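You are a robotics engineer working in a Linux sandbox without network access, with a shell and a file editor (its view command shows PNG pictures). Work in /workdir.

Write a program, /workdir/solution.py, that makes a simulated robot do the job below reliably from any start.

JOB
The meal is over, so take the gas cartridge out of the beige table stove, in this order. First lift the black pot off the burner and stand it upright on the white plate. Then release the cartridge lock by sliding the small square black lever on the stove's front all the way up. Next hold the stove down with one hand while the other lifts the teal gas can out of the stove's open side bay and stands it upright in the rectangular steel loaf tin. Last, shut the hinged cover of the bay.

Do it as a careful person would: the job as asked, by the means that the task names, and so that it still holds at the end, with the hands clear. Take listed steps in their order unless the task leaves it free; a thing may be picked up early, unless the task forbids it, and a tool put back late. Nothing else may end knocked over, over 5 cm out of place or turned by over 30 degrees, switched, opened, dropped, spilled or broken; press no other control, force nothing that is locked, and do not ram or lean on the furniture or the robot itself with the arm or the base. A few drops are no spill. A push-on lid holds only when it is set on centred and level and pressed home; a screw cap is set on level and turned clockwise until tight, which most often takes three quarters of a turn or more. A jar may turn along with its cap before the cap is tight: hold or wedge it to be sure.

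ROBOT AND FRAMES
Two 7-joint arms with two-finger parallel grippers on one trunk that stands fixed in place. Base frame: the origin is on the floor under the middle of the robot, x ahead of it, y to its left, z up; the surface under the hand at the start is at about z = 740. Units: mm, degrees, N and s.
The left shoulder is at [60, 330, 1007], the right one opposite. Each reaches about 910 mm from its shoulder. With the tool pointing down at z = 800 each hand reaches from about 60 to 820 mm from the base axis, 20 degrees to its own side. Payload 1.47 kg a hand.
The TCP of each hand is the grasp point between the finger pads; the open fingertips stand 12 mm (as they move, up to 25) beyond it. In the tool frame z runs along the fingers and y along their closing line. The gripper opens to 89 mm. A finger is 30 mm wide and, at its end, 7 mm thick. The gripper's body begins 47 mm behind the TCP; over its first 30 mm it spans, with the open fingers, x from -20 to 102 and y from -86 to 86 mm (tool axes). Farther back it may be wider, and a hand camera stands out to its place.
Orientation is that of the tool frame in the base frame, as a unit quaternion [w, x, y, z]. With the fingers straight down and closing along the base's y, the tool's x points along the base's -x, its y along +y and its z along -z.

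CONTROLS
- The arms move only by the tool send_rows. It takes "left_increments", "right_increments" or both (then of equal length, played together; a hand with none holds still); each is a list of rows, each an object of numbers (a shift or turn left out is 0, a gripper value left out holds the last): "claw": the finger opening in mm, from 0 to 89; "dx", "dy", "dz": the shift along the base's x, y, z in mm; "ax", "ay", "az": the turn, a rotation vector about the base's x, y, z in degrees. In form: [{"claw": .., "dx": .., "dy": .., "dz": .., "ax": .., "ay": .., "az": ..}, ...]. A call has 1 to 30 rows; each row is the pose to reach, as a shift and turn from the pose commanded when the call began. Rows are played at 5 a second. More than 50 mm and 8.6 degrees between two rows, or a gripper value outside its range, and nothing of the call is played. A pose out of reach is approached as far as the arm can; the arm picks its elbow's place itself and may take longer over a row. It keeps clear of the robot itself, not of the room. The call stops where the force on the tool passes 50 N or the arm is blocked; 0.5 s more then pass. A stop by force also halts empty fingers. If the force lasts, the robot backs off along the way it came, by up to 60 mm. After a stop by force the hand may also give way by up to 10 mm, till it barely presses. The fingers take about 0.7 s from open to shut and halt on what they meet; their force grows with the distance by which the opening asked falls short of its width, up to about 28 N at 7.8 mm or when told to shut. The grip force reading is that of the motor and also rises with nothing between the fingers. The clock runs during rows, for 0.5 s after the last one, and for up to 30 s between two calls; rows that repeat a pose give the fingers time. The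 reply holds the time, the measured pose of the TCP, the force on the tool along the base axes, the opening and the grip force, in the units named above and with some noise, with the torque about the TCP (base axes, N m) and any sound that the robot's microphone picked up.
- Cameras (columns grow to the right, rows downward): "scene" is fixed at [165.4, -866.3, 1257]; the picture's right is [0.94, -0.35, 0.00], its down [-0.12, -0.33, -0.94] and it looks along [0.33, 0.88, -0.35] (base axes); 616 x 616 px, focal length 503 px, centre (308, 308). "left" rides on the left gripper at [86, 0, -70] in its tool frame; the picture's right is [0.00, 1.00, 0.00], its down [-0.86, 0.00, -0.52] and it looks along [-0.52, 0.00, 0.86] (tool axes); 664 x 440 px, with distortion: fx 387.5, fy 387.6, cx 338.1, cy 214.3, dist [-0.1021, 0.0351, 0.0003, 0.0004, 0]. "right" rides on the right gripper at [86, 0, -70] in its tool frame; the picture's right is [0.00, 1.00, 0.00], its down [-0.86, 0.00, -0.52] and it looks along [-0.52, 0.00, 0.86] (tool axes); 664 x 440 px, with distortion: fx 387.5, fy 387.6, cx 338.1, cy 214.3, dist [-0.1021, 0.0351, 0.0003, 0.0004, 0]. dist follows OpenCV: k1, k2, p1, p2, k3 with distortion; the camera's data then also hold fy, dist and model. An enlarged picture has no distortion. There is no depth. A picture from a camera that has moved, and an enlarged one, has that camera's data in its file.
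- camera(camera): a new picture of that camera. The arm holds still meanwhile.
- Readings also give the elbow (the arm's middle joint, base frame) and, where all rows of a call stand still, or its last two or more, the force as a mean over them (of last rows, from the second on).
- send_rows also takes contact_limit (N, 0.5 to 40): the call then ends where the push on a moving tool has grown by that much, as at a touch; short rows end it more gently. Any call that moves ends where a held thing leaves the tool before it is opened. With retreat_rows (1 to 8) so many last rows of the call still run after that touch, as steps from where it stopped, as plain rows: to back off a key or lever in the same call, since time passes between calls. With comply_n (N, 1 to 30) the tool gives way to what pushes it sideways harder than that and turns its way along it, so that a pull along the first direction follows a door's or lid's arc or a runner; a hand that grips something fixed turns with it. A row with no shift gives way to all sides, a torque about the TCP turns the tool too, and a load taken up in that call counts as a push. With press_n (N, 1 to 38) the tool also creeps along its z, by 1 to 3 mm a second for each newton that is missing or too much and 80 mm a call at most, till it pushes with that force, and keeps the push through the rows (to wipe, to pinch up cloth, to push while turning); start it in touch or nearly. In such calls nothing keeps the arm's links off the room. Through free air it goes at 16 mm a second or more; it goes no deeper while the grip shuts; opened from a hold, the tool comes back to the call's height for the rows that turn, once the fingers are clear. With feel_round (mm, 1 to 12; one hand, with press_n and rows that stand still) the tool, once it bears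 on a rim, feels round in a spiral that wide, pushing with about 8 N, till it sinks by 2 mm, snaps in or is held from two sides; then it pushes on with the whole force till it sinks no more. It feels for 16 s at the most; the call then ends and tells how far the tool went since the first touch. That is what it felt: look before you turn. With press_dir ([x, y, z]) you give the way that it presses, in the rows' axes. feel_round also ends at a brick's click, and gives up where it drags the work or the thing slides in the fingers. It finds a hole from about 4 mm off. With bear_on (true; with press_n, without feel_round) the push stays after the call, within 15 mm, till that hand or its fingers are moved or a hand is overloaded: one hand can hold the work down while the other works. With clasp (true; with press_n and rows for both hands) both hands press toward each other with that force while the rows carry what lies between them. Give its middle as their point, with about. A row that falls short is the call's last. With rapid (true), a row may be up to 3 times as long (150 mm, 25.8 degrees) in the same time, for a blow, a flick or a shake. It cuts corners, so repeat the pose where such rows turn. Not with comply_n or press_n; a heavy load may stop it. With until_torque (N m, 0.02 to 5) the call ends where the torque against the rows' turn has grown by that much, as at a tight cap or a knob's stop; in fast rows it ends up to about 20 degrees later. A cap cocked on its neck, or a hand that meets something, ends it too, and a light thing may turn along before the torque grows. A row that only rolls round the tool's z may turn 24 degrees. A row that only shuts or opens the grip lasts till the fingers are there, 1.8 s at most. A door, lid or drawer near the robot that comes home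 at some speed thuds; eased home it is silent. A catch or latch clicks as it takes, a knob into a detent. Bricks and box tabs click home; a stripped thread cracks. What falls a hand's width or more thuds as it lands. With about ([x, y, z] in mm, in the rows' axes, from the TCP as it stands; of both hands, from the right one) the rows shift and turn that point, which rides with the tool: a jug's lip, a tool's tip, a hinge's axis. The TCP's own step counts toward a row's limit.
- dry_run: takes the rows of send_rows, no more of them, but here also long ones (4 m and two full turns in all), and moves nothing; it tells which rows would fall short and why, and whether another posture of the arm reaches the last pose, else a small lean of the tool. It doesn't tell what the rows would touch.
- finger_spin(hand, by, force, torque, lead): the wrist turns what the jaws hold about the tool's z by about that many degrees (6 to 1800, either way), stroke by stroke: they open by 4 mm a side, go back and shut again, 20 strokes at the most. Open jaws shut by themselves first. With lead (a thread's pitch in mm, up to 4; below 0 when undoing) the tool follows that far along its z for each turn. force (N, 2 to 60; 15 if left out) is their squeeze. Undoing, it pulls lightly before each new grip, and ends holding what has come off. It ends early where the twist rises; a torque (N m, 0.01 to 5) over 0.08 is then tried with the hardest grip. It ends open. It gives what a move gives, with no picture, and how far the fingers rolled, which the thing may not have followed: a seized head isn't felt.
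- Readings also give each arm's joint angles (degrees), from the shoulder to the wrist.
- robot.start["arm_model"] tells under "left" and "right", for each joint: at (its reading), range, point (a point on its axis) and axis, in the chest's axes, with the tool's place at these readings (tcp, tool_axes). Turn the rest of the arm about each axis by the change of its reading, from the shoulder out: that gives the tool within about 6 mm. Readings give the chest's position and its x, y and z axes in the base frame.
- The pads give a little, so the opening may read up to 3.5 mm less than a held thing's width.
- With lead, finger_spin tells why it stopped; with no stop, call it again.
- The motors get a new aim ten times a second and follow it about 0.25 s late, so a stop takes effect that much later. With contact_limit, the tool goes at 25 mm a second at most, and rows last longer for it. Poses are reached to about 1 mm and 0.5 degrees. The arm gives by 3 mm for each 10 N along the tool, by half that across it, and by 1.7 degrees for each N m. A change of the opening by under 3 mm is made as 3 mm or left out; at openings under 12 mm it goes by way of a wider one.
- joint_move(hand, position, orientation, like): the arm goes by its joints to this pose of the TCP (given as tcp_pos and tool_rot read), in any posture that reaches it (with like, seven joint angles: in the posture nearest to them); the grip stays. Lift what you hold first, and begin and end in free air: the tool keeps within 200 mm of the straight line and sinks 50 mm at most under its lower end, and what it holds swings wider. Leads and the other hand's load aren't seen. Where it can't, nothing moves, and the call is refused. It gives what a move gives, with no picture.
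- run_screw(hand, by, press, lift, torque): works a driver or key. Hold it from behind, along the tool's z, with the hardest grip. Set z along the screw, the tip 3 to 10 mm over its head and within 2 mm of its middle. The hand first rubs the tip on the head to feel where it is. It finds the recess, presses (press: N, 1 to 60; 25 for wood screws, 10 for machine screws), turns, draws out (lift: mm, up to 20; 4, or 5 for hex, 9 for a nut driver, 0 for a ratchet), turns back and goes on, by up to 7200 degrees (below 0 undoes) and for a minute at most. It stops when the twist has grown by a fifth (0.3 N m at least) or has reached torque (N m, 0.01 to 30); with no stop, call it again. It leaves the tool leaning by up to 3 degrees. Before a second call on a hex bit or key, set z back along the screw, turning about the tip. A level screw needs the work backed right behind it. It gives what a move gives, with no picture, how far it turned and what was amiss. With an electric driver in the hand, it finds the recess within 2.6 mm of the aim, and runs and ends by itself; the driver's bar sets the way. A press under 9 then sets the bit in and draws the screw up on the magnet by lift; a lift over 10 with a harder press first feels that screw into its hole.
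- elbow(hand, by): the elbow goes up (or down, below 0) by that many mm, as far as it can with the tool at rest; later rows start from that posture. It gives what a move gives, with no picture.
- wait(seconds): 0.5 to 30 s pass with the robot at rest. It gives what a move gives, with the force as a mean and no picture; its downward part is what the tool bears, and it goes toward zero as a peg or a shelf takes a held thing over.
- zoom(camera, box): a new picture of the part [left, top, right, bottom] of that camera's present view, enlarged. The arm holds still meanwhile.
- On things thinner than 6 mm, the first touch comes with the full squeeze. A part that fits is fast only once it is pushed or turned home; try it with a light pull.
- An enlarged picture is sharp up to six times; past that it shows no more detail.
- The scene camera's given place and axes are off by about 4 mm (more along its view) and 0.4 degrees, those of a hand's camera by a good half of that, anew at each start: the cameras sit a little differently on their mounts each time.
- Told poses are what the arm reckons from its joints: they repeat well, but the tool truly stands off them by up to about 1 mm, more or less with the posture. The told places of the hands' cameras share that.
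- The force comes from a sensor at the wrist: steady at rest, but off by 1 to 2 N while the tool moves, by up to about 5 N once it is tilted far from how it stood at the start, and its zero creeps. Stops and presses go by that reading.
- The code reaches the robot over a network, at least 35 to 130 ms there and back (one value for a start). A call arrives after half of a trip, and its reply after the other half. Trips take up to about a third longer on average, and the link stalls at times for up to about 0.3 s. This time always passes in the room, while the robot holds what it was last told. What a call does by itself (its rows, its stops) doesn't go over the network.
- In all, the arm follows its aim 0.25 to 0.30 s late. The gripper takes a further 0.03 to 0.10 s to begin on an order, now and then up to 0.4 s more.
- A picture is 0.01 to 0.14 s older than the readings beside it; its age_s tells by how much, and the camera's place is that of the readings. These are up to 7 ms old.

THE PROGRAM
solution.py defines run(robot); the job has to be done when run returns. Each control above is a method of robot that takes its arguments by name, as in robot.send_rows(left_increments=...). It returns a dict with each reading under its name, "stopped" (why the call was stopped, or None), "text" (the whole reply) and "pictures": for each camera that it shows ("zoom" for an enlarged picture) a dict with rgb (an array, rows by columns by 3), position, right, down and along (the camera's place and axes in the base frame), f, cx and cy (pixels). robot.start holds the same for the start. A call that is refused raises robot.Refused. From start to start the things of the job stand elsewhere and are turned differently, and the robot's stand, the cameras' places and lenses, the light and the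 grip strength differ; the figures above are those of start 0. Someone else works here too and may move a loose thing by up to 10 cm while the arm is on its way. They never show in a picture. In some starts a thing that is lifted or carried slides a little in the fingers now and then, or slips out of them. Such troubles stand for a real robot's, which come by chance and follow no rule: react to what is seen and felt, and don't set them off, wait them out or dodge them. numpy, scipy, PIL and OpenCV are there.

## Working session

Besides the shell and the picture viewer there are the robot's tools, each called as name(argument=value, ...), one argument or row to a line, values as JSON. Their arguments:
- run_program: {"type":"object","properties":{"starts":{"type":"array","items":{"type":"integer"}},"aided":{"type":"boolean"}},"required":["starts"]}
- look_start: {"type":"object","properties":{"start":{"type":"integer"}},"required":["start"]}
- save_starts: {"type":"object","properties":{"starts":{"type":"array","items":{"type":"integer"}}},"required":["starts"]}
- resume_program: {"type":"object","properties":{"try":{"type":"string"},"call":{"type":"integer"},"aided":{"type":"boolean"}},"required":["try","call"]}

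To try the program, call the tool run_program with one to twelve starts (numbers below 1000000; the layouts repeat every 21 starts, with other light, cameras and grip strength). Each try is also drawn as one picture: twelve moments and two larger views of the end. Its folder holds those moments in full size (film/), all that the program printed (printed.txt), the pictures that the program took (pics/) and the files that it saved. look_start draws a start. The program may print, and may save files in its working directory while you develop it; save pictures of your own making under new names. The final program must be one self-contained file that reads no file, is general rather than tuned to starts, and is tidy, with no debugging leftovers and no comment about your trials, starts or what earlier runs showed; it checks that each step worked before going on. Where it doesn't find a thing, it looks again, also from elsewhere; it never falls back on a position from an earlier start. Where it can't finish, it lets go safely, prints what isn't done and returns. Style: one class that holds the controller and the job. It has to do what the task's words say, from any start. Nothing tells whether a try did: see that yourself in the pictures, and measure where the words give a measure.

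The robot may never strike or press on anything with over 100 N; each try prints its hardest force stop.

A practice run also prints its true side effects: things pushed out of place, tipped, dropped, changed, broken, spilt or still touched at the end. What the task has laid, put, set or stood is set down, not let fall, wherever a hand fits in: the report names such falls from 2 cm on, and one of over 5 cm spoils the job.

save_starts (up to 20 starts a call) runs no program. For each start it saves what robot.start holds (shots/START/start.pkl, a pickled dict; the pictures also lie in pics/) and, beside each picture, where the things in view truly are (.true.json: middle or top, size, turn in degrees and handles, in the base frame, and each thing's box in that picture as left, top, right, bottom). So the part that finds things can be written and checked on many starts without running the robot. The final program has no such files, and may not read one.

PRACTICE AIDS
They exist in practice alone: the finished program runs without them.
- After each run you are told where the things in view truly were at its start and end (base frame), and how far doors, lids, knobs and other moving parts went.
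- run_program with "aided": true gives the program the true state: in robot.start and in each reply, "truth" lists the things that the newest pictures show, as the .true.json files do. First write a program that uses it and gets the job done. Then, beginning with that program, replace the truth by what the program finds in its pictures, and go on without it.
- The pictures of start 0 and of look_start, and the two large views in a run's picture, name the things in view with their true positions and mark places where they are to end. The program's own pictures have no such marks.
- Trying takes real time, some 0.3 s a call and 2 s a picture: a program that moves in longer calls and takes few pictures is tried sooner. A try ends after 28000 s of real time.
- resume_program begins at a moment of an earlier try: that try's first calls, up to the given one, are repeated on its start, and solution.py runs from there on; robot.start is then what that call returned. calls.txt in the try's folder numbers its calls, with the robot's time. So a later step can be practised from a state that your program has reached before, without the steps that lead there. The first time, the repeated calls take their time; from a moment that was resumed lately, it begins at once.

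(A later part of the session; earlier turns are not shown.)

```bash
cd /workdir; cmp solution.py dev/main.py && echo restored; for s in 101 102; do echo "--- $s"; sed -n '/== move_can 1/,/== move_can 2/p' runs/016_start$s/log.txt | sed 's/ q \[[^]]*\]//' | grep -v 'park>\|hold_stove\|find_stove\| stove ' | cut -c1-150 | head -16; done; echo '--- 109'; sed -n '/## FAULT/,+8p' runs/016_start109/log.txt | sed 's/ q \[[^]]*\]//' | cut -c1-170; echo '--- force stops'; grep -h 'tool passe' runs/016_start*/log.txt | sed 's/ q \[[^]]*\]//' | cut -c1-110
```

```text
restored
--- 101
== move_can 1
129 193.8 s:move_can>find_can>travel>go R [359.1, 12.6, 1150.5] F [2.0, -0.4, -0.7] w 84.6 
      fit v26 can [ 453.3   -6.9 1088.9    0.8   -0.5    0. ] moved 10.4 q 0.15 ERR [  1.9   9.  175.6] tilt 0
      fit v26 can [689.6 -88.7 903.3   1.    1.2   0. ] moved 5.4 q 0.44 ERR [236.1 -72.5 -10. ] tilt 0
      fit v26 can [505.5 186.4 901.5  -0.    0.    0. ] moved 2.3 q 0.15 ERR [ 53.5 201.4 -11.8] tilt 0
      fit v26 can [676.5  65.2 897.    0.7  -1.5   0. ] moved 6.1 q 0.36 ERR [226.4  81.  -16.3] tilt 0
      fit v26 can [682.1 -87.2 912.7  -0.6   0.2   0. ] moved 3.9 q 0.47 ERR [229.9 -72.8  -0.6] tilt 0
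      fit v26 can [500.1 179.8 912.8  -0.    0.2   0. ] moved 1.1 q 0.14 ERR [ 47.9 194.7  -0.5] tilt 0
      fit v26 can [665.7  64.2 908.4   1.   -1.2   0. ] moved 6.0 q 0.37 ERR [215.2  80.4  -4.9] tilt 0
      fit v26 can [466.1 140.3 982.2  -0.    0.1   0. ] moved 2.6 q 0.14 ERR [ 14.  155.3  68.9] tilt 0
      fit v26 can [617.2 -74.8 982.8  -0.2   1.5   0. ] moved 7.5 q 0.38 ERR [163.3 -60.1  69.5] tilt 0
      fit v26 can [604.5  53.8 971.6   0.6  -1.9   0. ] moved 17.0 q 0.36 ERR [154.8  69.5  58.3] tilt 0
132 197.1 j:move_can>pick_can>travel R [589.6, -57.9, 1030.3] F [1.9, -1.1, -0.2] w 84.6 
133 198.2 s:move_can>pick_can>travel>go R [589.5, -57.7, 972.1] F [2.0, -0.6, 0.0] w 84.6 
134 199.2 s:move_can>pick_can>go R [633.4, -70.5, 933.7] F [2.0, -0.3, 0.6] w 84.6 
      fit v27 can [677.  -88.7 912.4  -0.7  -1.8   0. ] moved 5.3 q 0.13 ERR [227.2 -73.5  -0.9] tilt 0
--- 102
== move_can 1
135 200.0 j:move_can>find_can>travel R [425.6, -90.2, 1148.0] F [0.5, 0.3, -0.5] w 88.9 
      fit v27 can [ 525.  -101.  1094.3    1.1    2.5    0. ] moved 7.1 q 0.22 ERR [  4.   -3.7 135.1] tilt 27
      fit v27 can [ 723.9 -108.2  900.6    1.4    1.7    0. ] moved 1.2 q 0.47 ERR [203.8 -10.5 -58.6] tilt 27
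      fit v27 can [ 691.3 -159.8  900.2    1.8    2.1    0. ] moved 1.0 q 0.45 ERR [170.8 -61.6 -59.1] tilt 27
      fit v27 can [ 682.6 -156.2  909.7    0.6    0.2    0. ] moved 2.2 q 0.39 ERR [164.4 -59.4 -49.6] tilt 27
      fit v27 can [ 716.6 -107.9  908.9    1.3    2.     0. ] moved 2.6 q 0.46 ERR [196.2 -10.3 -50.3] tilt 27
      fit v27 can [ 633.5 -136.   979.5    1.1    2.1    0. ] moved 3.2 q 0.34 ERR [112.9 -38.7  20.2] tilt 27
      fit v27 can [ 506.9 -113.7  980.9    1.2    1.2    0. ] moved 6.4 q 0.34 ERR [-12.5 -16.2  21.6] tilt 27
138 203.2 j:move_can>pick_can>travel R [628.5, -93.0, 1027.5] F [0.6, -0.3, -0.7] w 88.9 
139 204.3 s:move_can>pick_can>travel>go R [627.8, -93.3, 961.1] F [0.6, 0.3, 0.4] w 84.7 
140 205.4 s:move_can>pick_can>go R [673.1, -99.6, 920.5] F [0.6, 0.2, -0.1] w 84.7 
      fit v28 can [ 715.8 -107.6  895.9    0.7    1.3    0. ] moved 9.4 q 0.16 ERR [196.2 -10.8 -63.4] tilt 27
!! FAILED move_can 1 RuntimeError('the gas can is not in front of the hand')
== move_can 2
--- 109
## FAULT 109 right
 92 132.3 s:move_can>place_can>check_tin>carry>go R [451.1, -95.3, 1077.5] F [-0.5, 0.8, 1.8] w 60.8 
 93 134.9 s:move_can>place_can>check_tin>carry>go R [542.2, -202.3, 1076.5] F [-0.1, 0.6, 0.0] w 60.8 
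 94 136.3 e:move_can>place_can>check_tin>carry R [542.7, -201.5, 1076.3] F [0.0, 0.5, 0.0] w 60.8 
      fit v21 can [ 554.8 -199.5 1097.4   -0.1   -0.2    0. ] moved 6.5 q 0.10 ERR [20.1  4.3 25.1] tilt 0
      fit v21 can [ 560.5 -190.8 1104.6    1.2    3.2    0. ] moved 17.6 q 0.15 ERR [21.7 14.7 32.4] tilt 0
      fit v21 tin [ 770.1 -142.6  740.2    0.     0.   165.4] moved 0.6 q 0.74 ERR [0.1 0.4 0.2] tilt 0 dyaw 0.4
      fit v21 tin [ 769.8 -142.4  740.8    0.     0.   165.4] moved 3.3 q 0.73 ERR [-0.2  0.6  0.8] tilt 0 dyaw 0.4
 97 140.8 s:move_can>place_can>carry>go R [761.2, -145.8, 1075.7] F [-0.1, 0.7, -0.1] w 60.8 
--- force stops
212 303.9 s:move_can>hold_stove>touch L [343.2, 221.1, 844.3] F [0.3, 0.4, 0.1] w 0.0 STOP stopped in row 2 (l
145 200.0 s:move_can>hold_stove>touch L [343.4, 171.5, 844.8] F [-0.3, -0.2, 0.0] w 0.0 STOP stopped in row 2 
181 246.3 s:move_can>hold_stove>touch L [345.0, 171.7, 844.7] F [-0.1, -0.5, 0.0] w 0.0 STOP stopped in row 2 
156 231.3 s:move_can>hold_stove>touch L [261.0, 122.9, 844.5] F [0.2, 0.3, 0.3] w 0.0 STOP stopped in row 2 (l
162 244.8 s:move_can>hold_stove>touch L [319.1, 113.2, 844.7] F [0.0, 0.2, 1.1] w 0.0 STOP stopped in row 2 (l
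188 283.7 s:move_can>hold_stove>touch L [318.6, 112.5, 844.7] F [0.1, 0.2, 0.4] w 0.0 STOP stopped in row 2 (l
140 197.1 s:move_can>hold_stove>touch L [294.5, 171.4, 844.3] F [-0.3, -0.7, 0.4] w 0.0 STOP stopped in row 2 
178 245.2 s:move_can>hold_stove>touch L [294.4, 172.2, 844.4] F [-0.4, -0.5, 0.1] w 0.0 STOP stopped in row 2 
```

```bash
cd /workdir && cat dev/main.py
```

```text
"""Take the gas cartridge out of the table stove.

Lengths are in mm and angles in degrees. A thing's pose is [x, y, z, lean about x, lean about y, yaw]
in the base frame. The stove's own axes: x from its front to its back, y to its left, z up from its feet.
"""
from types import SimpleNamespace

import cv2
import numpy as np
from scipy.ndimage import map_coordinates
from scipy.optimize import least_squares
from scipy.spatial.transform import Rotation

HANDS = ('left', 'right')
UP = np.array([0.0, 0.0, 1.0])
CAMERA_AT = np.array([86.0, 0.0, -70.0])
CAMERA_ALONG = np.array([-0.516, 0.0, 0.856])
CAMERA_DOWN_TILT = 31
GRIP_HEADING = -18

# Heights above the table.
FREE_AIR = 290
SURVEY_HEIGHT = 380
POT_CARRY = 143
CAN_CARRY = 190

STOVE_HALF = (130.0, 165.0)
STOVE_TOP = 82.0
BAY = (-104.5, 109.2, -154.1, -78.0)
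BURNER = (0, 45, 108)
CAN_SEAT = (2, -116, 12)
LEVER_GRIP = (-160, -47, 48)
LEVER_TRAVEL = 25
LOCK_CLAW = (-65.5, -46.0, -127.0, -79.0)
HOLD_SPOT = (-105, 122, 104)
COVER_HANDLE = (-18.5, 21.0, -82.0, -74.5)
COVER_PATH = ((-175, 165), (-140, 160), (-118, 145), (-105, 125))
COVER_SHUT = (-50, -105, 112)

POT_PROFILE = np.array([(45, 0), (54, 8), (67.5, 18), (73, 24), (76.8, 30), (79, 42), (80.3, 54),
                        (80.3, 66), (78.7, 78)])
POT_MOUTH = (71.6, 78.5)
POT_GRIP = (0, 72, 64)
PLATE_RIM = (85.0, 23.0)
PLATE_FLOOR = 8
TIN_HALF = (37.5, 80.0)
TIN_RIM = 60.0
CAN_RADIUS = 31.9
CAN_SHOULDER = 161.3
CAN_NOZZLE = (3.1, 31.9)
CAN_GRIP = (-9, 0, -15)

# Kinds of edge: weights for the outward rise in brightness, in warmth, and for any change in brightness.
DARK_EDGE = (0.7, 0, 0.3)
PALE_EDGE = (-1, 1, 0)
STEEL_EDGE = (0, 2.5, 0.15)
ANY_EDGE = (0, 1.5, 1)


def unit(vector):
    return np.asarray(vector, float) / np.linalg.norm(vector)


def turn(vector):
    return Rotation.from_rotvec(vector, degrees=True).as_matrix()


def yaw(angle):
    return turn(UP * angle)


def azimuth(vector):
    return np.degrees(np.arctan2(vector[1], vector[0]))


def apart(a, b):
    return np.hypot(a[0] - b[0], a[1] - b[1])


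def at_height(point, z):
    return np.array([point[0], point[1], z], float)


def ring(count):
    angles = np.arange(count) * 2 * np.pi / count
    return np.stack([np.cos(angles), np.sin(angles), np.zeros(count)], 1)


def pointing(heading, tilt):
    """Tool axes with the fingers down, leaning by tilt toward heading, and the camera on the far side."""
    return yaw(heading) @ turn([0, -tilt, 0]) @ np.diag([1.0, -1.0, -1.0])


def axes_of(pose):
    return turn([pose[3], pose[4], 0]) @ yaw(pose[5])


class StoveJob:
    def __init__(self, robot):
        self.robot = robot
        self.state = dict(robot.start)
        self.arms = {hand: self.read_arm(hand) for hand in HANDS}
        self.mounts = {hand: np.zeros(6) for hand in HANDS}
        self.loads = {}
        self.table = 740.0
        self.stove = self.plate = self.tin = self.pot = self.can = None
        self.pot_heading = self.can_heading = None
        self.models = {
            'stove': SimpleNamespace(
                shape=self.stove_shape, colour='white', origin=0, level=STOVE_TOP, yaws=range(-30, 31, 3),
                spread=(4, 4, 2, 0, 0, 2), score=0.3, quality=0.45,
                outline=lambda x, y: np.maximum(self.box_distance(x, y, *STOVE_HALF),
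                                                -self.box_distance(x, y - CAN_SEAT[1], 107, 38))),
            'pot': SimpleNamespace(
                shape=self.pot_shape, colour='dark', origin=0, level=62, yaws=(0,),
                spread=(5, 5, 6, 3, 3, 0), score=0.3, quality=0.35, outline=lambda x, y: np.hypot(x, y) - 81),
            'plate': SimpleNamespace(
                shape=self.plate_shape, colour='china', origin=0, level=PLATE_RIM[1], yaws=(0,),
                spread=(4, 4, 0.5, 0, 0, 0), score=0.45, quality=0.5,
                outline=lambda x, y: np.hypot(x, y) - PLATE_RIM[0]),
            'tin': SimpleNamespace(
                shape=self.tin_shape, colour='grey', origin=0, level=TIN_RIM, yaws=range(0, 180, 6),
                spread=(4, 4, 0.5, 0, 0, 3), score=0.5, quality=0.33,
                outline=lambda x, y: self.box_distance(x, y, *TIN_HALF)),
            'can': SimpleNamespace(
                shape=self.can_shape, colour='grey', origin=CAN_SHOULDER, level=CAN_SHOULDER, yaws=(0,),
                spread=(4, 4, 6, 2, 2, 0), score=0.2, quality=0.45,
                outline=lambda x, y: np.hypot(x, y) - CAN_RADIUS),
        }

    # ---------------------------------------------------------------- the job

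    def run(self):
        steps = [('find the stove, the plate and the tin', self.survey, 2),
                 ('stand the pot on the plate', self.move_pot, 5),
                 ('slide the lock lever up', self.release_lock, 3),
                 ('stand the gas can in the tin', self.move_can, 5),
                 ('shut the cover', self.shut_cover, 3)]
        for index, (_, step, tries) in enumerate(steps):
            problem = self.attempt(step, tries)
            if problem:
                print(f'Stopped because {problem}. Not done: ' + '; '.join(s[0] for s in steps[index:]) + '.')
                return
        self.withdraw()
        print('The pot is on the plate, the gas can is in the tin and the cover is shut.')

    def attempt(self, step, tries):
        """Run a step until it has checked its own success; return what went wrong if it never does."""
        problem = None
        for number in range(tries):
            try:
                step(number)
                return None
            except (RuntimeError, self.robot.Refused) as error:
                problem = str(error)
                self.withdraw()
        return problem

    def survey(self, _):
        """Find the things, and use the stove to correct how the hand cameras sit on their mounts."""
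        height, down = self.table + SURVEY_HEIGHT, pointing(0, CAMERA_DOWN_TILT)
        self.travel('right', (400, -300, height), down)
        near = [self.look_from('left', (400, 150, height), down), self.look_from('right', (400, -150, height), down)]
        self.stove = self.find('stove', near, 'right', (420, 30))
        far = [self.look_from('left', (720, 200, height), pointing(0, 36))]
        for heading, tilt, distance in ((-30, 40, 330), (25, 31, 400), (75, 36, 310)):
            axes = pointing(self.stove[5] + heading, tilt)
            near += self.looks_from('right', [self.on_stove(-20, -40, STOVE_TOP)], axes, distance)
        far.append(self.look_from('right', (720, -170, height), pointing(0, 36)))
        self.calibrate(near)
        views = [self.remount(view, self.mounts[view['hand']]) for view in near[:2] + far]
        self.plate = self.find('plate', views, 'left', (750, 150))
        self.tin = self.find('tin', views, 'right', (750, -150))
        self.pot = np.r_[self.on_stove(*BURNER), 0, 0, 0]
        self.can = np.r_[self.on_stove(*CAN_SEAT) + UP * CAN_SHOULDER, 0, 0, 0]
        self.pot_heading = self.can_heading = self.stove[5] + GRIP_HEADING

    def move_pot(self, _):
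        self.find_pot()
        self.grip_pot()
        if apart(self.pot, self.plate) > 2 * PLATE_RIM[0]:
            self.find_plate()
        else:
            self.look_at_plate()
        self.lift_pot()
        self.place_pot()
        if not self.pot_on_plate():
            raise RuntimeError('the pot does not stand upright in the middle of the plate')
        self.park('left')

    def release_lock(self, number):
        """Slide the lever to its upper stop; a stiff lever is worked with the stove held down."""
        self.find_tin()
        self.find_stove()
        if number:
            self.hold_stove()
        axes = pointing(self.stove[5], CAMERA_DOWN_TILT)
        grip = self.on_stove(*LEVER_GRIP)
        above = self.on_stove(-205, LEVER_GRIP[1], 185)
        self.go('right', above, axes, claw=44)
        self.go('right', self.on_stove(-172, LEVER_GRIP[1], 75), axes)
        if self.touch('right', grip, 5):
            raise RuntimeError('something is in the way of the lever')
        self.move('right', claw=0, rest=4, comply_n=2)
        width, start = self.width('right'), self.position('right')
        stiffness = 15 * number
        self.touch('right', start + UP * (LEVER_TRAVEL - 4), 7 + stiffness)
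        self.touch('right', start + UP * (LEVER_TRAVEL + 7), 5 + stiffness, step=2)
        rise = self.position('right')[2] - start[2]
        self.move('right', claw=44, rest=1)
        self.go('right', above, axes)
        if not 20 < width < 29:
            raise RuntimeError('the fingers did not close on the lever')
        if rise < LEVER_TRAVEL - 2.5:
            raise RuntimeError('the lever did not go all the way up')
        view = self.find_stove()
        if self.fit(view, self.claw_shape, self.stove, (1, 1, 1, 0, 0, 0)).quality > 0.45:
            raise RuntimeError('the lock is still shut')

    def move_can(self, number):
        if number:
            self.find_stove()
        self.hold_stove()
        self.find_can()
        self.pick_can()
        self.place_can()
        self.find_can()
        if not self.can_in_tin():
            raise RuntimeError('the gas can does not stand upright in the tin')
        self.park('left')

    def shut_cover(self, number):
        """Push the cover over from behind with the shut fingers and press it home."""
        if number and self.cover_is_shut(self.look_at_stove()):
            return
        self.find_stove()
        axes, along = pointing(self.stove[5], 15), COVER_SHUT[0]
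        self.go('right', self.on_stove(along, -225, 260), axes, claw=0)
        self.go('right', self.on_stove(along, -225, 165), axes)
        for side, height in COVER_PATH:
            if self.touch('right', self.on_stove(along, side, height), 12):
                raise RuntimeError('the cover is blocked')
        shut = self.on_stove(*COVER_SHUT)
        self.touch('right', shut - UP * 10, 8, step=1.2)
        gap = self.position('right')[2] - shut[2]
        self.go('right', shut + UP * 60)
        if gap > 4 or not self.cover_is_shut(self.look_at_stove()):
            raise RuntimeError('the cover is not shut')

    # ---------------------------------------------------------------- the pot

    def find_pot(self):
        axes = pointing(self.pot_heading, 30)
        view = self.look_from('left', self.aim(axes, self.pot[:3] + UP * 78, 220), axes, claw=89)
        seen = self.fit_model(view, 'pot', self.pot)
        if seen is None:
            floors = (self.table, self.on_stove(*BURNER)[2])
            seen = self.find('pot', [view], 'left', self.pot, floors)
        self.pot = seen

    def grip_pot(self):
        """Pinch the pot's wall on its left side."""
        if np.hypot(*self.pot[3:5]) > 15:
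            raise RuntimeError('the pot is not upright')
        axes = pointing(self.pot_heading, 30)
        grip = self.pot[:3] + axes_of(self.pot) @ yaw(self.pot_heading) @ POT_GRIP
        self.go('left', grip + UP * 55, axes, claw=45, rest=2)
        if self.touch('left', grip, 6):
            raise RuntimeError('the fingers met the pot\'s rim')
        self.grasp('left', 'pot', self.pot[:3], widths=(6, 20), opening=35)

    def lift_pot(self):
        """Lift the pot, rolling the hand against the sag of the one-sided load."""
        axes = turn(yaw(self.pot_heading) @ [-7.5, 0, 0]) @ self.rotation('left')
        self.go('left', self.position('left') + UP * 35, axes, step=8, rest=1)
        self.note_load('left', self.pot[:3] + UP * 35, UP)
        if self.force('left')[2] > -4:
            raise RuntimeError('the pot does not hang in the hand')

    def place_pot(self):
        """Stand the pot on the plate; if the plate has been moved, take the pot out of the view and look for it."""
        for _ in range(3):
            if self.seat_pot():
                self.release('left')
                self.go('left', self.position('left') + (-10, 0, 110))
                return
            self.carry_pot(self.on_stove(*BURNER), self.stove[5] + GRIP_HEADING)
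            self.find_plate()
        raise RuntimeError('the pot does not come to rest on the plate')

    def seat_pot(self):
        """Bring the pot down by stages, watched by the right hand; tell whether it rests in the plate's middle."""
        heading = self.reach_heading('left', self.plate) + 22
        self.carry_pot(self.plate, heading)
        for height in (45, 30):
            if not self.watch_pot():
                return False
            self.carry('left', self.plate[:3] + UP * height, heading)
        return (self.lower('left', self.plate[:3] + UP * PLATE_FLOOR, 7) and self.watch_pot()
                and apart(self.pot, self.plate) < 14)

    def carry_pot(self, goal, heading):
        """Carry the pot above the burner's height, giving the standing gas can a wide berth."""
        height = self.table + POT_CARRY
        start = self.load_foot('left')
        stations = [start] if start[2] < height - 15 else []
        if min(apart(point, self.can) for point in np.linspace(start, goal[:3], 30)) < 135:
            stations.append(self.on_stove(140, BURNER[1], 0))
        for point in stations:
            self.carry('left', at_height(point, height), self.heading('left'))
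        self.carry('left', at_height(goal, height), heading)

    def watch_pot(self):
        """See how the pot hangs in the hand; tell whether the plate is still in its place."""
        view = self.look('right')
        self.measure_load('left', view)
        plate = self.fit_model(self.hide_pot(view), 'plate', self.plate)
        if plate is not None:
            self.plate = plate
        return plate is not None

    def find_plate(self):
        for _ in range(3):
            expected = self.plate
            view = self.look_at_plate()
            self.plate = self.find('plate', [view], 'right', self.plate)
            if apart(self.plate, expected) < 25:
                return
        raise RuntimeError('the plate does not stay in its place')

    def look_at_plate(self):
        """Look at the plate from the right, clear of the way that the left hand comes."""
        axes = pointing(50, 62)
        for distance in (400, 450, 500, 560):
            position = self.aim(axes, self.plate[:3] + UP * 60, distance)
            if self.posture('right', position, axes)[1] < 2:
                break
        return self.look_from('right', position, axes)

    def pot_on_plate(self):
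        view = self.look_at_plate()
        pot = self.fit_model(view, 'pot', self.pot)
        if pot is None:
            return False
        self.pot = pot
        plate = self.fit_model(self.hide_pot(view), 'plate', self.plate)
        return (plate is not None and apart(pot, plate) < 14 and np.hypot(*pot[3:5]) < 7
                and abs(pot[2] - plate[2] - PLATE_FLOOR) < 8)

    def hide_pot(self, view):
        solid = np.vstack([ring(24) * radius + UP * height for radius, height in POT_PROFILE])
< truncated lines 353-742 >
...rm = np.log(rgb.mean(-1) + 25), 1.5 * red - green - 0.5 * blue
        view = dict(view, hand=hand, light=light, warm=warm, free=np.pad(np.ones_like(light[6:, 6:]), 3))
        width = self.width(hand)
        tip = 14 + (89 - width) * 0.16
        for part in (((15, 0, tip), (15, 9, tip), (15, 0, -30), (15, 18, -30)),
                     ((11, 5, -10), (11, 20, -10), (11, 0, -45), (11, 48, -45), (11, 35, -25))):
            for side in (-1, 1):
                corners = np.array([(edge * x, side * (width / 2 + y), z) for x, y, z in part for edge in (-1, 1)])
                view = self.hide(view, corners @ self.rotation(hand).T + self.position(hand))
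        wood = (view['free'] > 0) & (warm > 0.15) & (warm < 0.65) & (rgb.mean(-1) > 60)
        if wood.sum() < 500:
            wood = view['free'] > 0
        wood_light, wood_warm = np.median(light[wood]), max(np.median(warm[wood]), 0.2)
        view['white'] = np.clip((light - wood_light - 0.22) / 0.15, -1, 1)
        view['dark'] = np.clip((wood_light - light - 0.35) / 0.2, -1, 1)
        view['grey'] = np.clip((0.4 - warm / wood_warm) / 0.25, -1, 1)
        view['china'] = np.minimum(view['white'], view['grey'])
        return view

    def hide(self, view, points):
        """The view with whatever lies within the outline of these points masked out."""
        free = view['free'].copy()
        hull = cv2.convexHull(self.project(view, points).clip(-5000, 5000).astype(np.int32))
        cv2.fillConvexPoly(free, hull, 0)
        cv2.polylines(free, [hull], True, 0, 10)
        return dict(view, free=free)

    @staticmethod
    def remount(view, correction):
        """The view with its camera shifted and turned by a correction given in the camera's own axes."""
        axes = np.array([view['right'], view['down'], view['along']], float).T
        right, down, along = (axes @ turn(correction[3:])).T
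        return dict(view, position=view['position'] + axes @ correction[:3], right=right, down=down, along=along)

    @staticmethod
    def project(view, points):
        offset = points - view['position']
        depth = np.maximum(offset @ view['along'], 1.0)
        x, y = offset @ view['right'] / depth, offset @ view['down'] / depth
        k1, k2, p1, p2, k3 = view.get('dist', np.zeros(5))
        r2 = np.minimum(x * x + y * y, 2.0)
        gain = 1 + r2 * (k1 + r2 * (k2 + r2 * k3))
        column = x * gain + 2 * p1 * x * y + p2 * (r2 + 2 * x * x)
        row = y * gain + 2 * p2 * x * y + p1 * (r2 + 2 * y * y)
        return np.stack([view['cx'] + view['f'] * column, view['cy'] + view.get('fy', view['f']) * row], -1)

    @staticmethod
    def sample(image, pixels):
        return map_coordinates(image, [pixels[..., 1], pixels[..., 0]], order=1, mode='constant')

    def calibrate(self, views):
        """Solve for the stove's pose and both cameras' mounts from the stove's edges in several views."""
        guess = np.r_[self.stove[:2], self.table, 0, 0, self.stove[5]]
        fits = [(view, self.fit(view, self.stove_shape, guess, (4, 4, 4, 0.3, 0.3, 1.5))) for view in views]
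        fits = [(view, fit) for view, fit in fits if fit.quality > self.models['stove'].quality]
        if len(fits) < 3:
            raise RuntimeError('the stove is not seen well enough')
        spread = np.r_[30, 30, 1.5, 0.03, 0.03, 5, [2, 2, 2.5, 0.25, 0.25, 0.25] * 2, [0.4] * 3 * len(fits)]

        def split(scaled):
            values = scaled * spread
            return guess + values[:6], dict(zip(HANDS, values[6:18].reshape(2, 6))), values[18:].reshape(-1, 3)

        def misfit(scaled):
            pose, mounts, arm_errors = split(scaled)
            errors = [scaled]
            for (view, fit), arm_error in zip(fits, arm_errors):
                pixels = self.project(self.remount(view, mounts[view['hand']]),
                                      fit.points @ axes_of(pose).T + pose[:3] + arm_error)
                errors.append(((pixels * fit.normals).sum(1) - fit.targets) * np.sqrt(fit.weights) / 0.8)
            return np.concatenate(errors)

        self.stove, mounts, _ = split(least_squares(misfit, np.zeros(len(spread))).x)
        self.mounts, self.table = mounts, self.stove[2]

    # ---------------------------------------------------------------- finding things

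    def find(self, name, views, hand, around, floors=None):
        """A thing's pose from these views or, failing that, from new ones taken around a point."""
        pose = self.locate(name, views, floors=floors)
        for x, y in ((0, 0), (130, 0), (-130, 0), (0, 150), (0, -150), (130, 150), (130, -150)):
            if pose is not None:
                break
            target = np.array([around[0] + x, around[1] + y, self.table])
            axes = pointing(self.reach_heading(hand, target), 40)
            pose = self.locate(name, self.looks_from(hand, [target], axes, 480), floors=floors)
        if pose is None:
            raise RuntimeError(f'the {name} was not found')
        return pose

    def locate(self, name, views, expected=None, floors=None):
        """A thing's pose from its patch of colour and then its edges, or None."""
        model = self.models[name]
        guesses = [] if expected is None else [expected]
        for floor in floors or (self.table,):
            guesses += self.search(model, views, floor)
        fits = [self.fit(view, model.shape, guess, model.spread) for guess in guesses for view in views]
        best = max(fits, key=lambda fit: fit.quality, default=None)
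        return best.pose if best and best.quality > model.quality else None

    def fit_model(self, view, name, guess, widen=1):
        model = self.models[name]
        fit = self.fit(view, model.shape, guess, np.multiply(model.spread, widen))
        return fit.pose if fit.quality > model.quality else None

    def search(self, model, views, floor, cell=4):
        """Rough poses at which a map of the table, seen from above, has the thing's colour within its outline."""
        if not views:
            return []
        grid = np.stack(np.meshgrid(np.arange(100, 1100, cell), np.arange(-600, 600, cell), floor + model.level,
                                    indexing='ij'), -1)[:, :, 0]
        total = seen = 0
        for view in views:
            pixels = self.project(view, grid)
            free = self.sample(view['free'], pixels)
            total, seen = total + free * self.sample(view[model.colour], pixels), seen + free
        colour = (total / np.maximum(seen, 1)).astype(np.float32)
        patch = np.stack(np.meshgrid(*[np.arange(-240, 241, cell)] * 2, indexing='ij'), -1)
        scores = []
        for angle in model.yaws:
            distance = model.outline(*np.moveaxis(patch @ yaw(angle)[:2, :2], -1, 0))
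            inside, outside = (distance > -30) & (distance < -1), (distance > 1) & (distance < 21)
            template = (inside / inside.sum() - outside / outside.sum()) / 2
            scores.append(cv2.filter2D(colour, -1, template, borderType=cv2.BORDER_CONSTANT))
        score, which, guesses = np.max(scores, 0), np.argmax(scores, 0), []
        enough = max(model.score, score.max() - 0.2)
        while score.max() > enough and len(guesses) < 3:
            peak = np.unravel_index(score.argmax(), score.shape)
            guesses.append(np.r_[grid[peak][:2], floor + model.origin, 0, 0, model.yaws[which[peak]]])
            score[np.linalg.norm(grid - grid[peak], axis=-1) < 50] = -1
        return guesses

    def fit(self, view, shape, guess, spread):
        """Fit a shape's edges to the picture's, letting the pose stray from the guess by about the spread."""
        pose, spread = np.array(guess, float), np.array(spread, float)
        loose = np.flatnonzero(spread)
        random = np.random.default_rng(0)
        for scale in (1, 0.3, 0.05, 0.02):
            contour = self.contour(view, shape, pose, loose)
            if contour.share < 0.25:
                return SimpleNamespace(pose=pose, quality=0.0)
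            slopes = contour.slopes * spread[loose]
            doubt = scale * np.sqrt((slopes ** 2).sum(1).mean())
            places, strengths = self.edges(view, contour, int(min(3 * doubt + 5, 70)))
            strayed = (pose - guess)[loose] / spread[loose]

            def match(change, width):
                return strengths * np.exp(-0.5 * ((places - (change @ slopes.T)[..., None]) / width) ** 2)

            change = np.zeros(len(loose))
            if scale > 0.1:
                trials = random.normal(size=(1500, len(loose))) * scale * 1.3
                for shrink in (0.12, 0.05, 0.02):
                    score = match(trials, max(doubt * shrink, 1.2)).max(-1).mean(-1)
                    elite = trials[np.argsort(0.004 * ((trials + strayed) ** 2).sum(1) - score)[:20]]
                    trials = np.repeat(elite, 30, 0) + random.normal(size=(600, len(loose))) * scale * shrink * 1.5
                change = elite[0]
            for width in (2, 1.5, 1.2, 1):
                matches = match(change, width)
                weights, targets = matches.max(1), places[np.arange(len(places)), matches.argmax(1)]
                change = np.linalg.solve(slopes.T @ (slopes * weights[:, None]) + 4 * np.eye(len(loose)),
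                                         slopes.T @ (weights * targets) - 4 * strayed)
            pose[loose] += change * spread[loose]
        return SimpleNamespace(pose=pose, quality=weights.mean() * min(1, contour.share / 0.4), weights=weights,
                               points=contour.points, normals=contour.normals,
                               targets=targets + (contour.pixels * contour.normals).sum(1))

    def contour(self, view, shape, pose, loose):
        """The shape's unmasked edge points in the picture, and how they move across the edge with the pose."""
        axes = axes_of(pose)
        parts = shape((view['position'] - pose[:3]) @ axes)
        points, outward, kinds = (np.vstack([np.broadcast_to(part[i], part[0].shape) for part in parts])
                                  for i in range(3))

        def picture(local, at=pose):
            return self.project(view, local @ axes_of(at).T + at[:3])

        seen = self.sample(view['free'], picture(points)) > 0.5
        points, outward, kinds = points[seen], outward[seen], kinds[seen]
        pixels = picture(points)
        along = picture(points + np.cross(UP, outward)) - pixels
        normals = along[:, ::-1] * (1, -1) / (np.linalg.norm(along, axis=1, keepdims=True) + 1e-9)
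        normals *= np.sign(((picture(points + outward) - pixels) * normals).sum(1, keepdims=True))
        slopes = np.transpose([((picture(points, pose + np.eye(6)[i] / 10) - pixels) * normals).sum(1) * 10
                               for i in loose])
        return SimpleNamespace(points=points, pixels=pixels, normals=normals, kinds=kinds, slopes=slopes,
                               share=seen.mean())

    def edges(self, view, contour, reach):
        """For each contour point, the places and strengths of the clearest edges across it, within reach."""
        steps = np.arange(-reach - 1, reach + 1.1, 0.5)
        across = contour.pixels[:, None] + steps[:, None] * contour.normals[:, None]
        light, warm, free = (self.sample(view[key], across) for key in ('light', 'warm', 'free'))
        light, warm = light[:, 4:] - light[:, :-4], warm[:, 4:] - warm[:, :-4]
        by_light, by_warmth, by_either = contour.kinds.T[..., None]
        edge = np.maximum(by_light * light + by_warmth * warm, 0) + by_either * np.abs(light)
        edge *= free[:, 4:] * free[:, :-4] > 0.9
        before, here, after = edge[:, :-2], edge[:, 1:-1], edge[:, 2:]
        strengths = np.where((here > before) & (here >= after), here ** 2 / (here ** 2 + 0.12 ** 2), 0)
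        places = steps[3:-3] + (0.25 * (before - after) / np.minimum(before + after - 2 * here, -1e-9)).clip(-1, 1)
        best = np.argsort(-strengths, axis=1)[:, :8]
        return np.take_along_axis(places, best, 1), np.take_along_axis(strengths, best, 1)

    # ---------------------------------------------------------------- shapes
    # A shape is a list of (edge points, outward directions, kind of edge), as seen from an eye in its own frame.

    @staticmethod
    def box_distance(x, y, half_x, half_y):
        return np.maximum(np.abs(x) - half_x, np.abs(y) - half_y)

    @staticmethod
    def side(middle, outward, half_length, kind, spacing):
        along = np.linspace(-half_length, half_length, int(2 * half_length / spacing) + 2)
        return middle + along[:, None] * np.cross(UP, outward), np.array(outward, float), kind

    def rectangle(self, bounds, height, corner, kind, spacing):
        x0, x1, y0, y1 = bounds
        x, y, half_x, half_y = (x0 + x1) / 2, (y0 + y1) / 2, (x1 - x0) / 2 - corner, (y1 - y0) / 2 - corner
        return [self.side((x0, y, height), (-1, 0, 0), half_y, kind, spacing),
                self.side((x1, y, height), (1, 0, 0), half_y, kind, spacing),
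                self.side((x, y0, height), (0, -1, 0), half_x, kind, spacing),
                self.side((x, y1, height), (0, 1, 0), half_x, kind, spacing)]

    @staticmethod
    def circle(radius, height, kind, count):
        return ring(count) * radius + UP * height, ring(count), kind

    def bay_shape(self, _):
        return self.rectangle(BAY, STOVE_TOP, 6, (1, 0, 0), 6)

    def stove_shape(self, eye):
        parts, rounding = self.bay_shape(eye), 8
        for outward, half, half_length in (((1, 0, 0), STOVE_HALF[0], 150), ((-1, 0, 0), STOVE_HALF[0], 150),
                                           ((0, 1, 0), STOVE_HALF[1], 115)):
            outward = np.array(outward, float)
            middle = outward * (half - rounding) + UP * (STOVE_TOP - rounding)
            sight = eye - middle
            if sight @ outward < 0:
                grazed = middle + rounding * unit(sight[2] * outward - (sight @ outward) * UP)
                parts.append(self.side(grazed, outward, half_length, PALE_EDGE, 6))
        return parts

    def claw_shape(self, _):
        return self.rectangle(LOCK_CLAW, STOVE_TOP - 4, 2, (0, 0, 1), 2)[:3]

    def handle_shape(self, _):
        return self.rectangle(COVER_HANDLE, STOVE_TOP + 12, 1.5, (1, 0, 0), 2)

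    def pot_shape(self, eye):
        outward = ring(96)
        slope = (POT_PROFILE[:, 0] - (outward @ eye)[:, None]) / np.maximum(eye[2] - POT_PROFILE[:, 1], 1)
        radius, height = POT_PROFILE[slope.argmax(1)].T[..., None]
        return [(outward * radius + UP * height, outward, DARK_EDGE), self.circle(*POT_MOUTH, DARK_EDGE, 64)]

    def plate_shape(self, _):
        return [self.circle(*PLATE_RIM, PALE_EDGE, 96)]

    def tin_shape(self, _):
        return self.rectangle((-TIN_HALF[0], TIN_HALF[0], -TIN_HALF[1], TIN_HALF[1]), TIN_RIM, 9, STEEL_EDGE, 3)

    def can_shape(self, _):
        return [self.circle(CAN_RADIUS, 0, ANY_EDGE, 72), self.circle(*CAN_NOZZLE, (-1, 0, 0), 32)]


def run(robot):
    StoveJob(robot).run()
```

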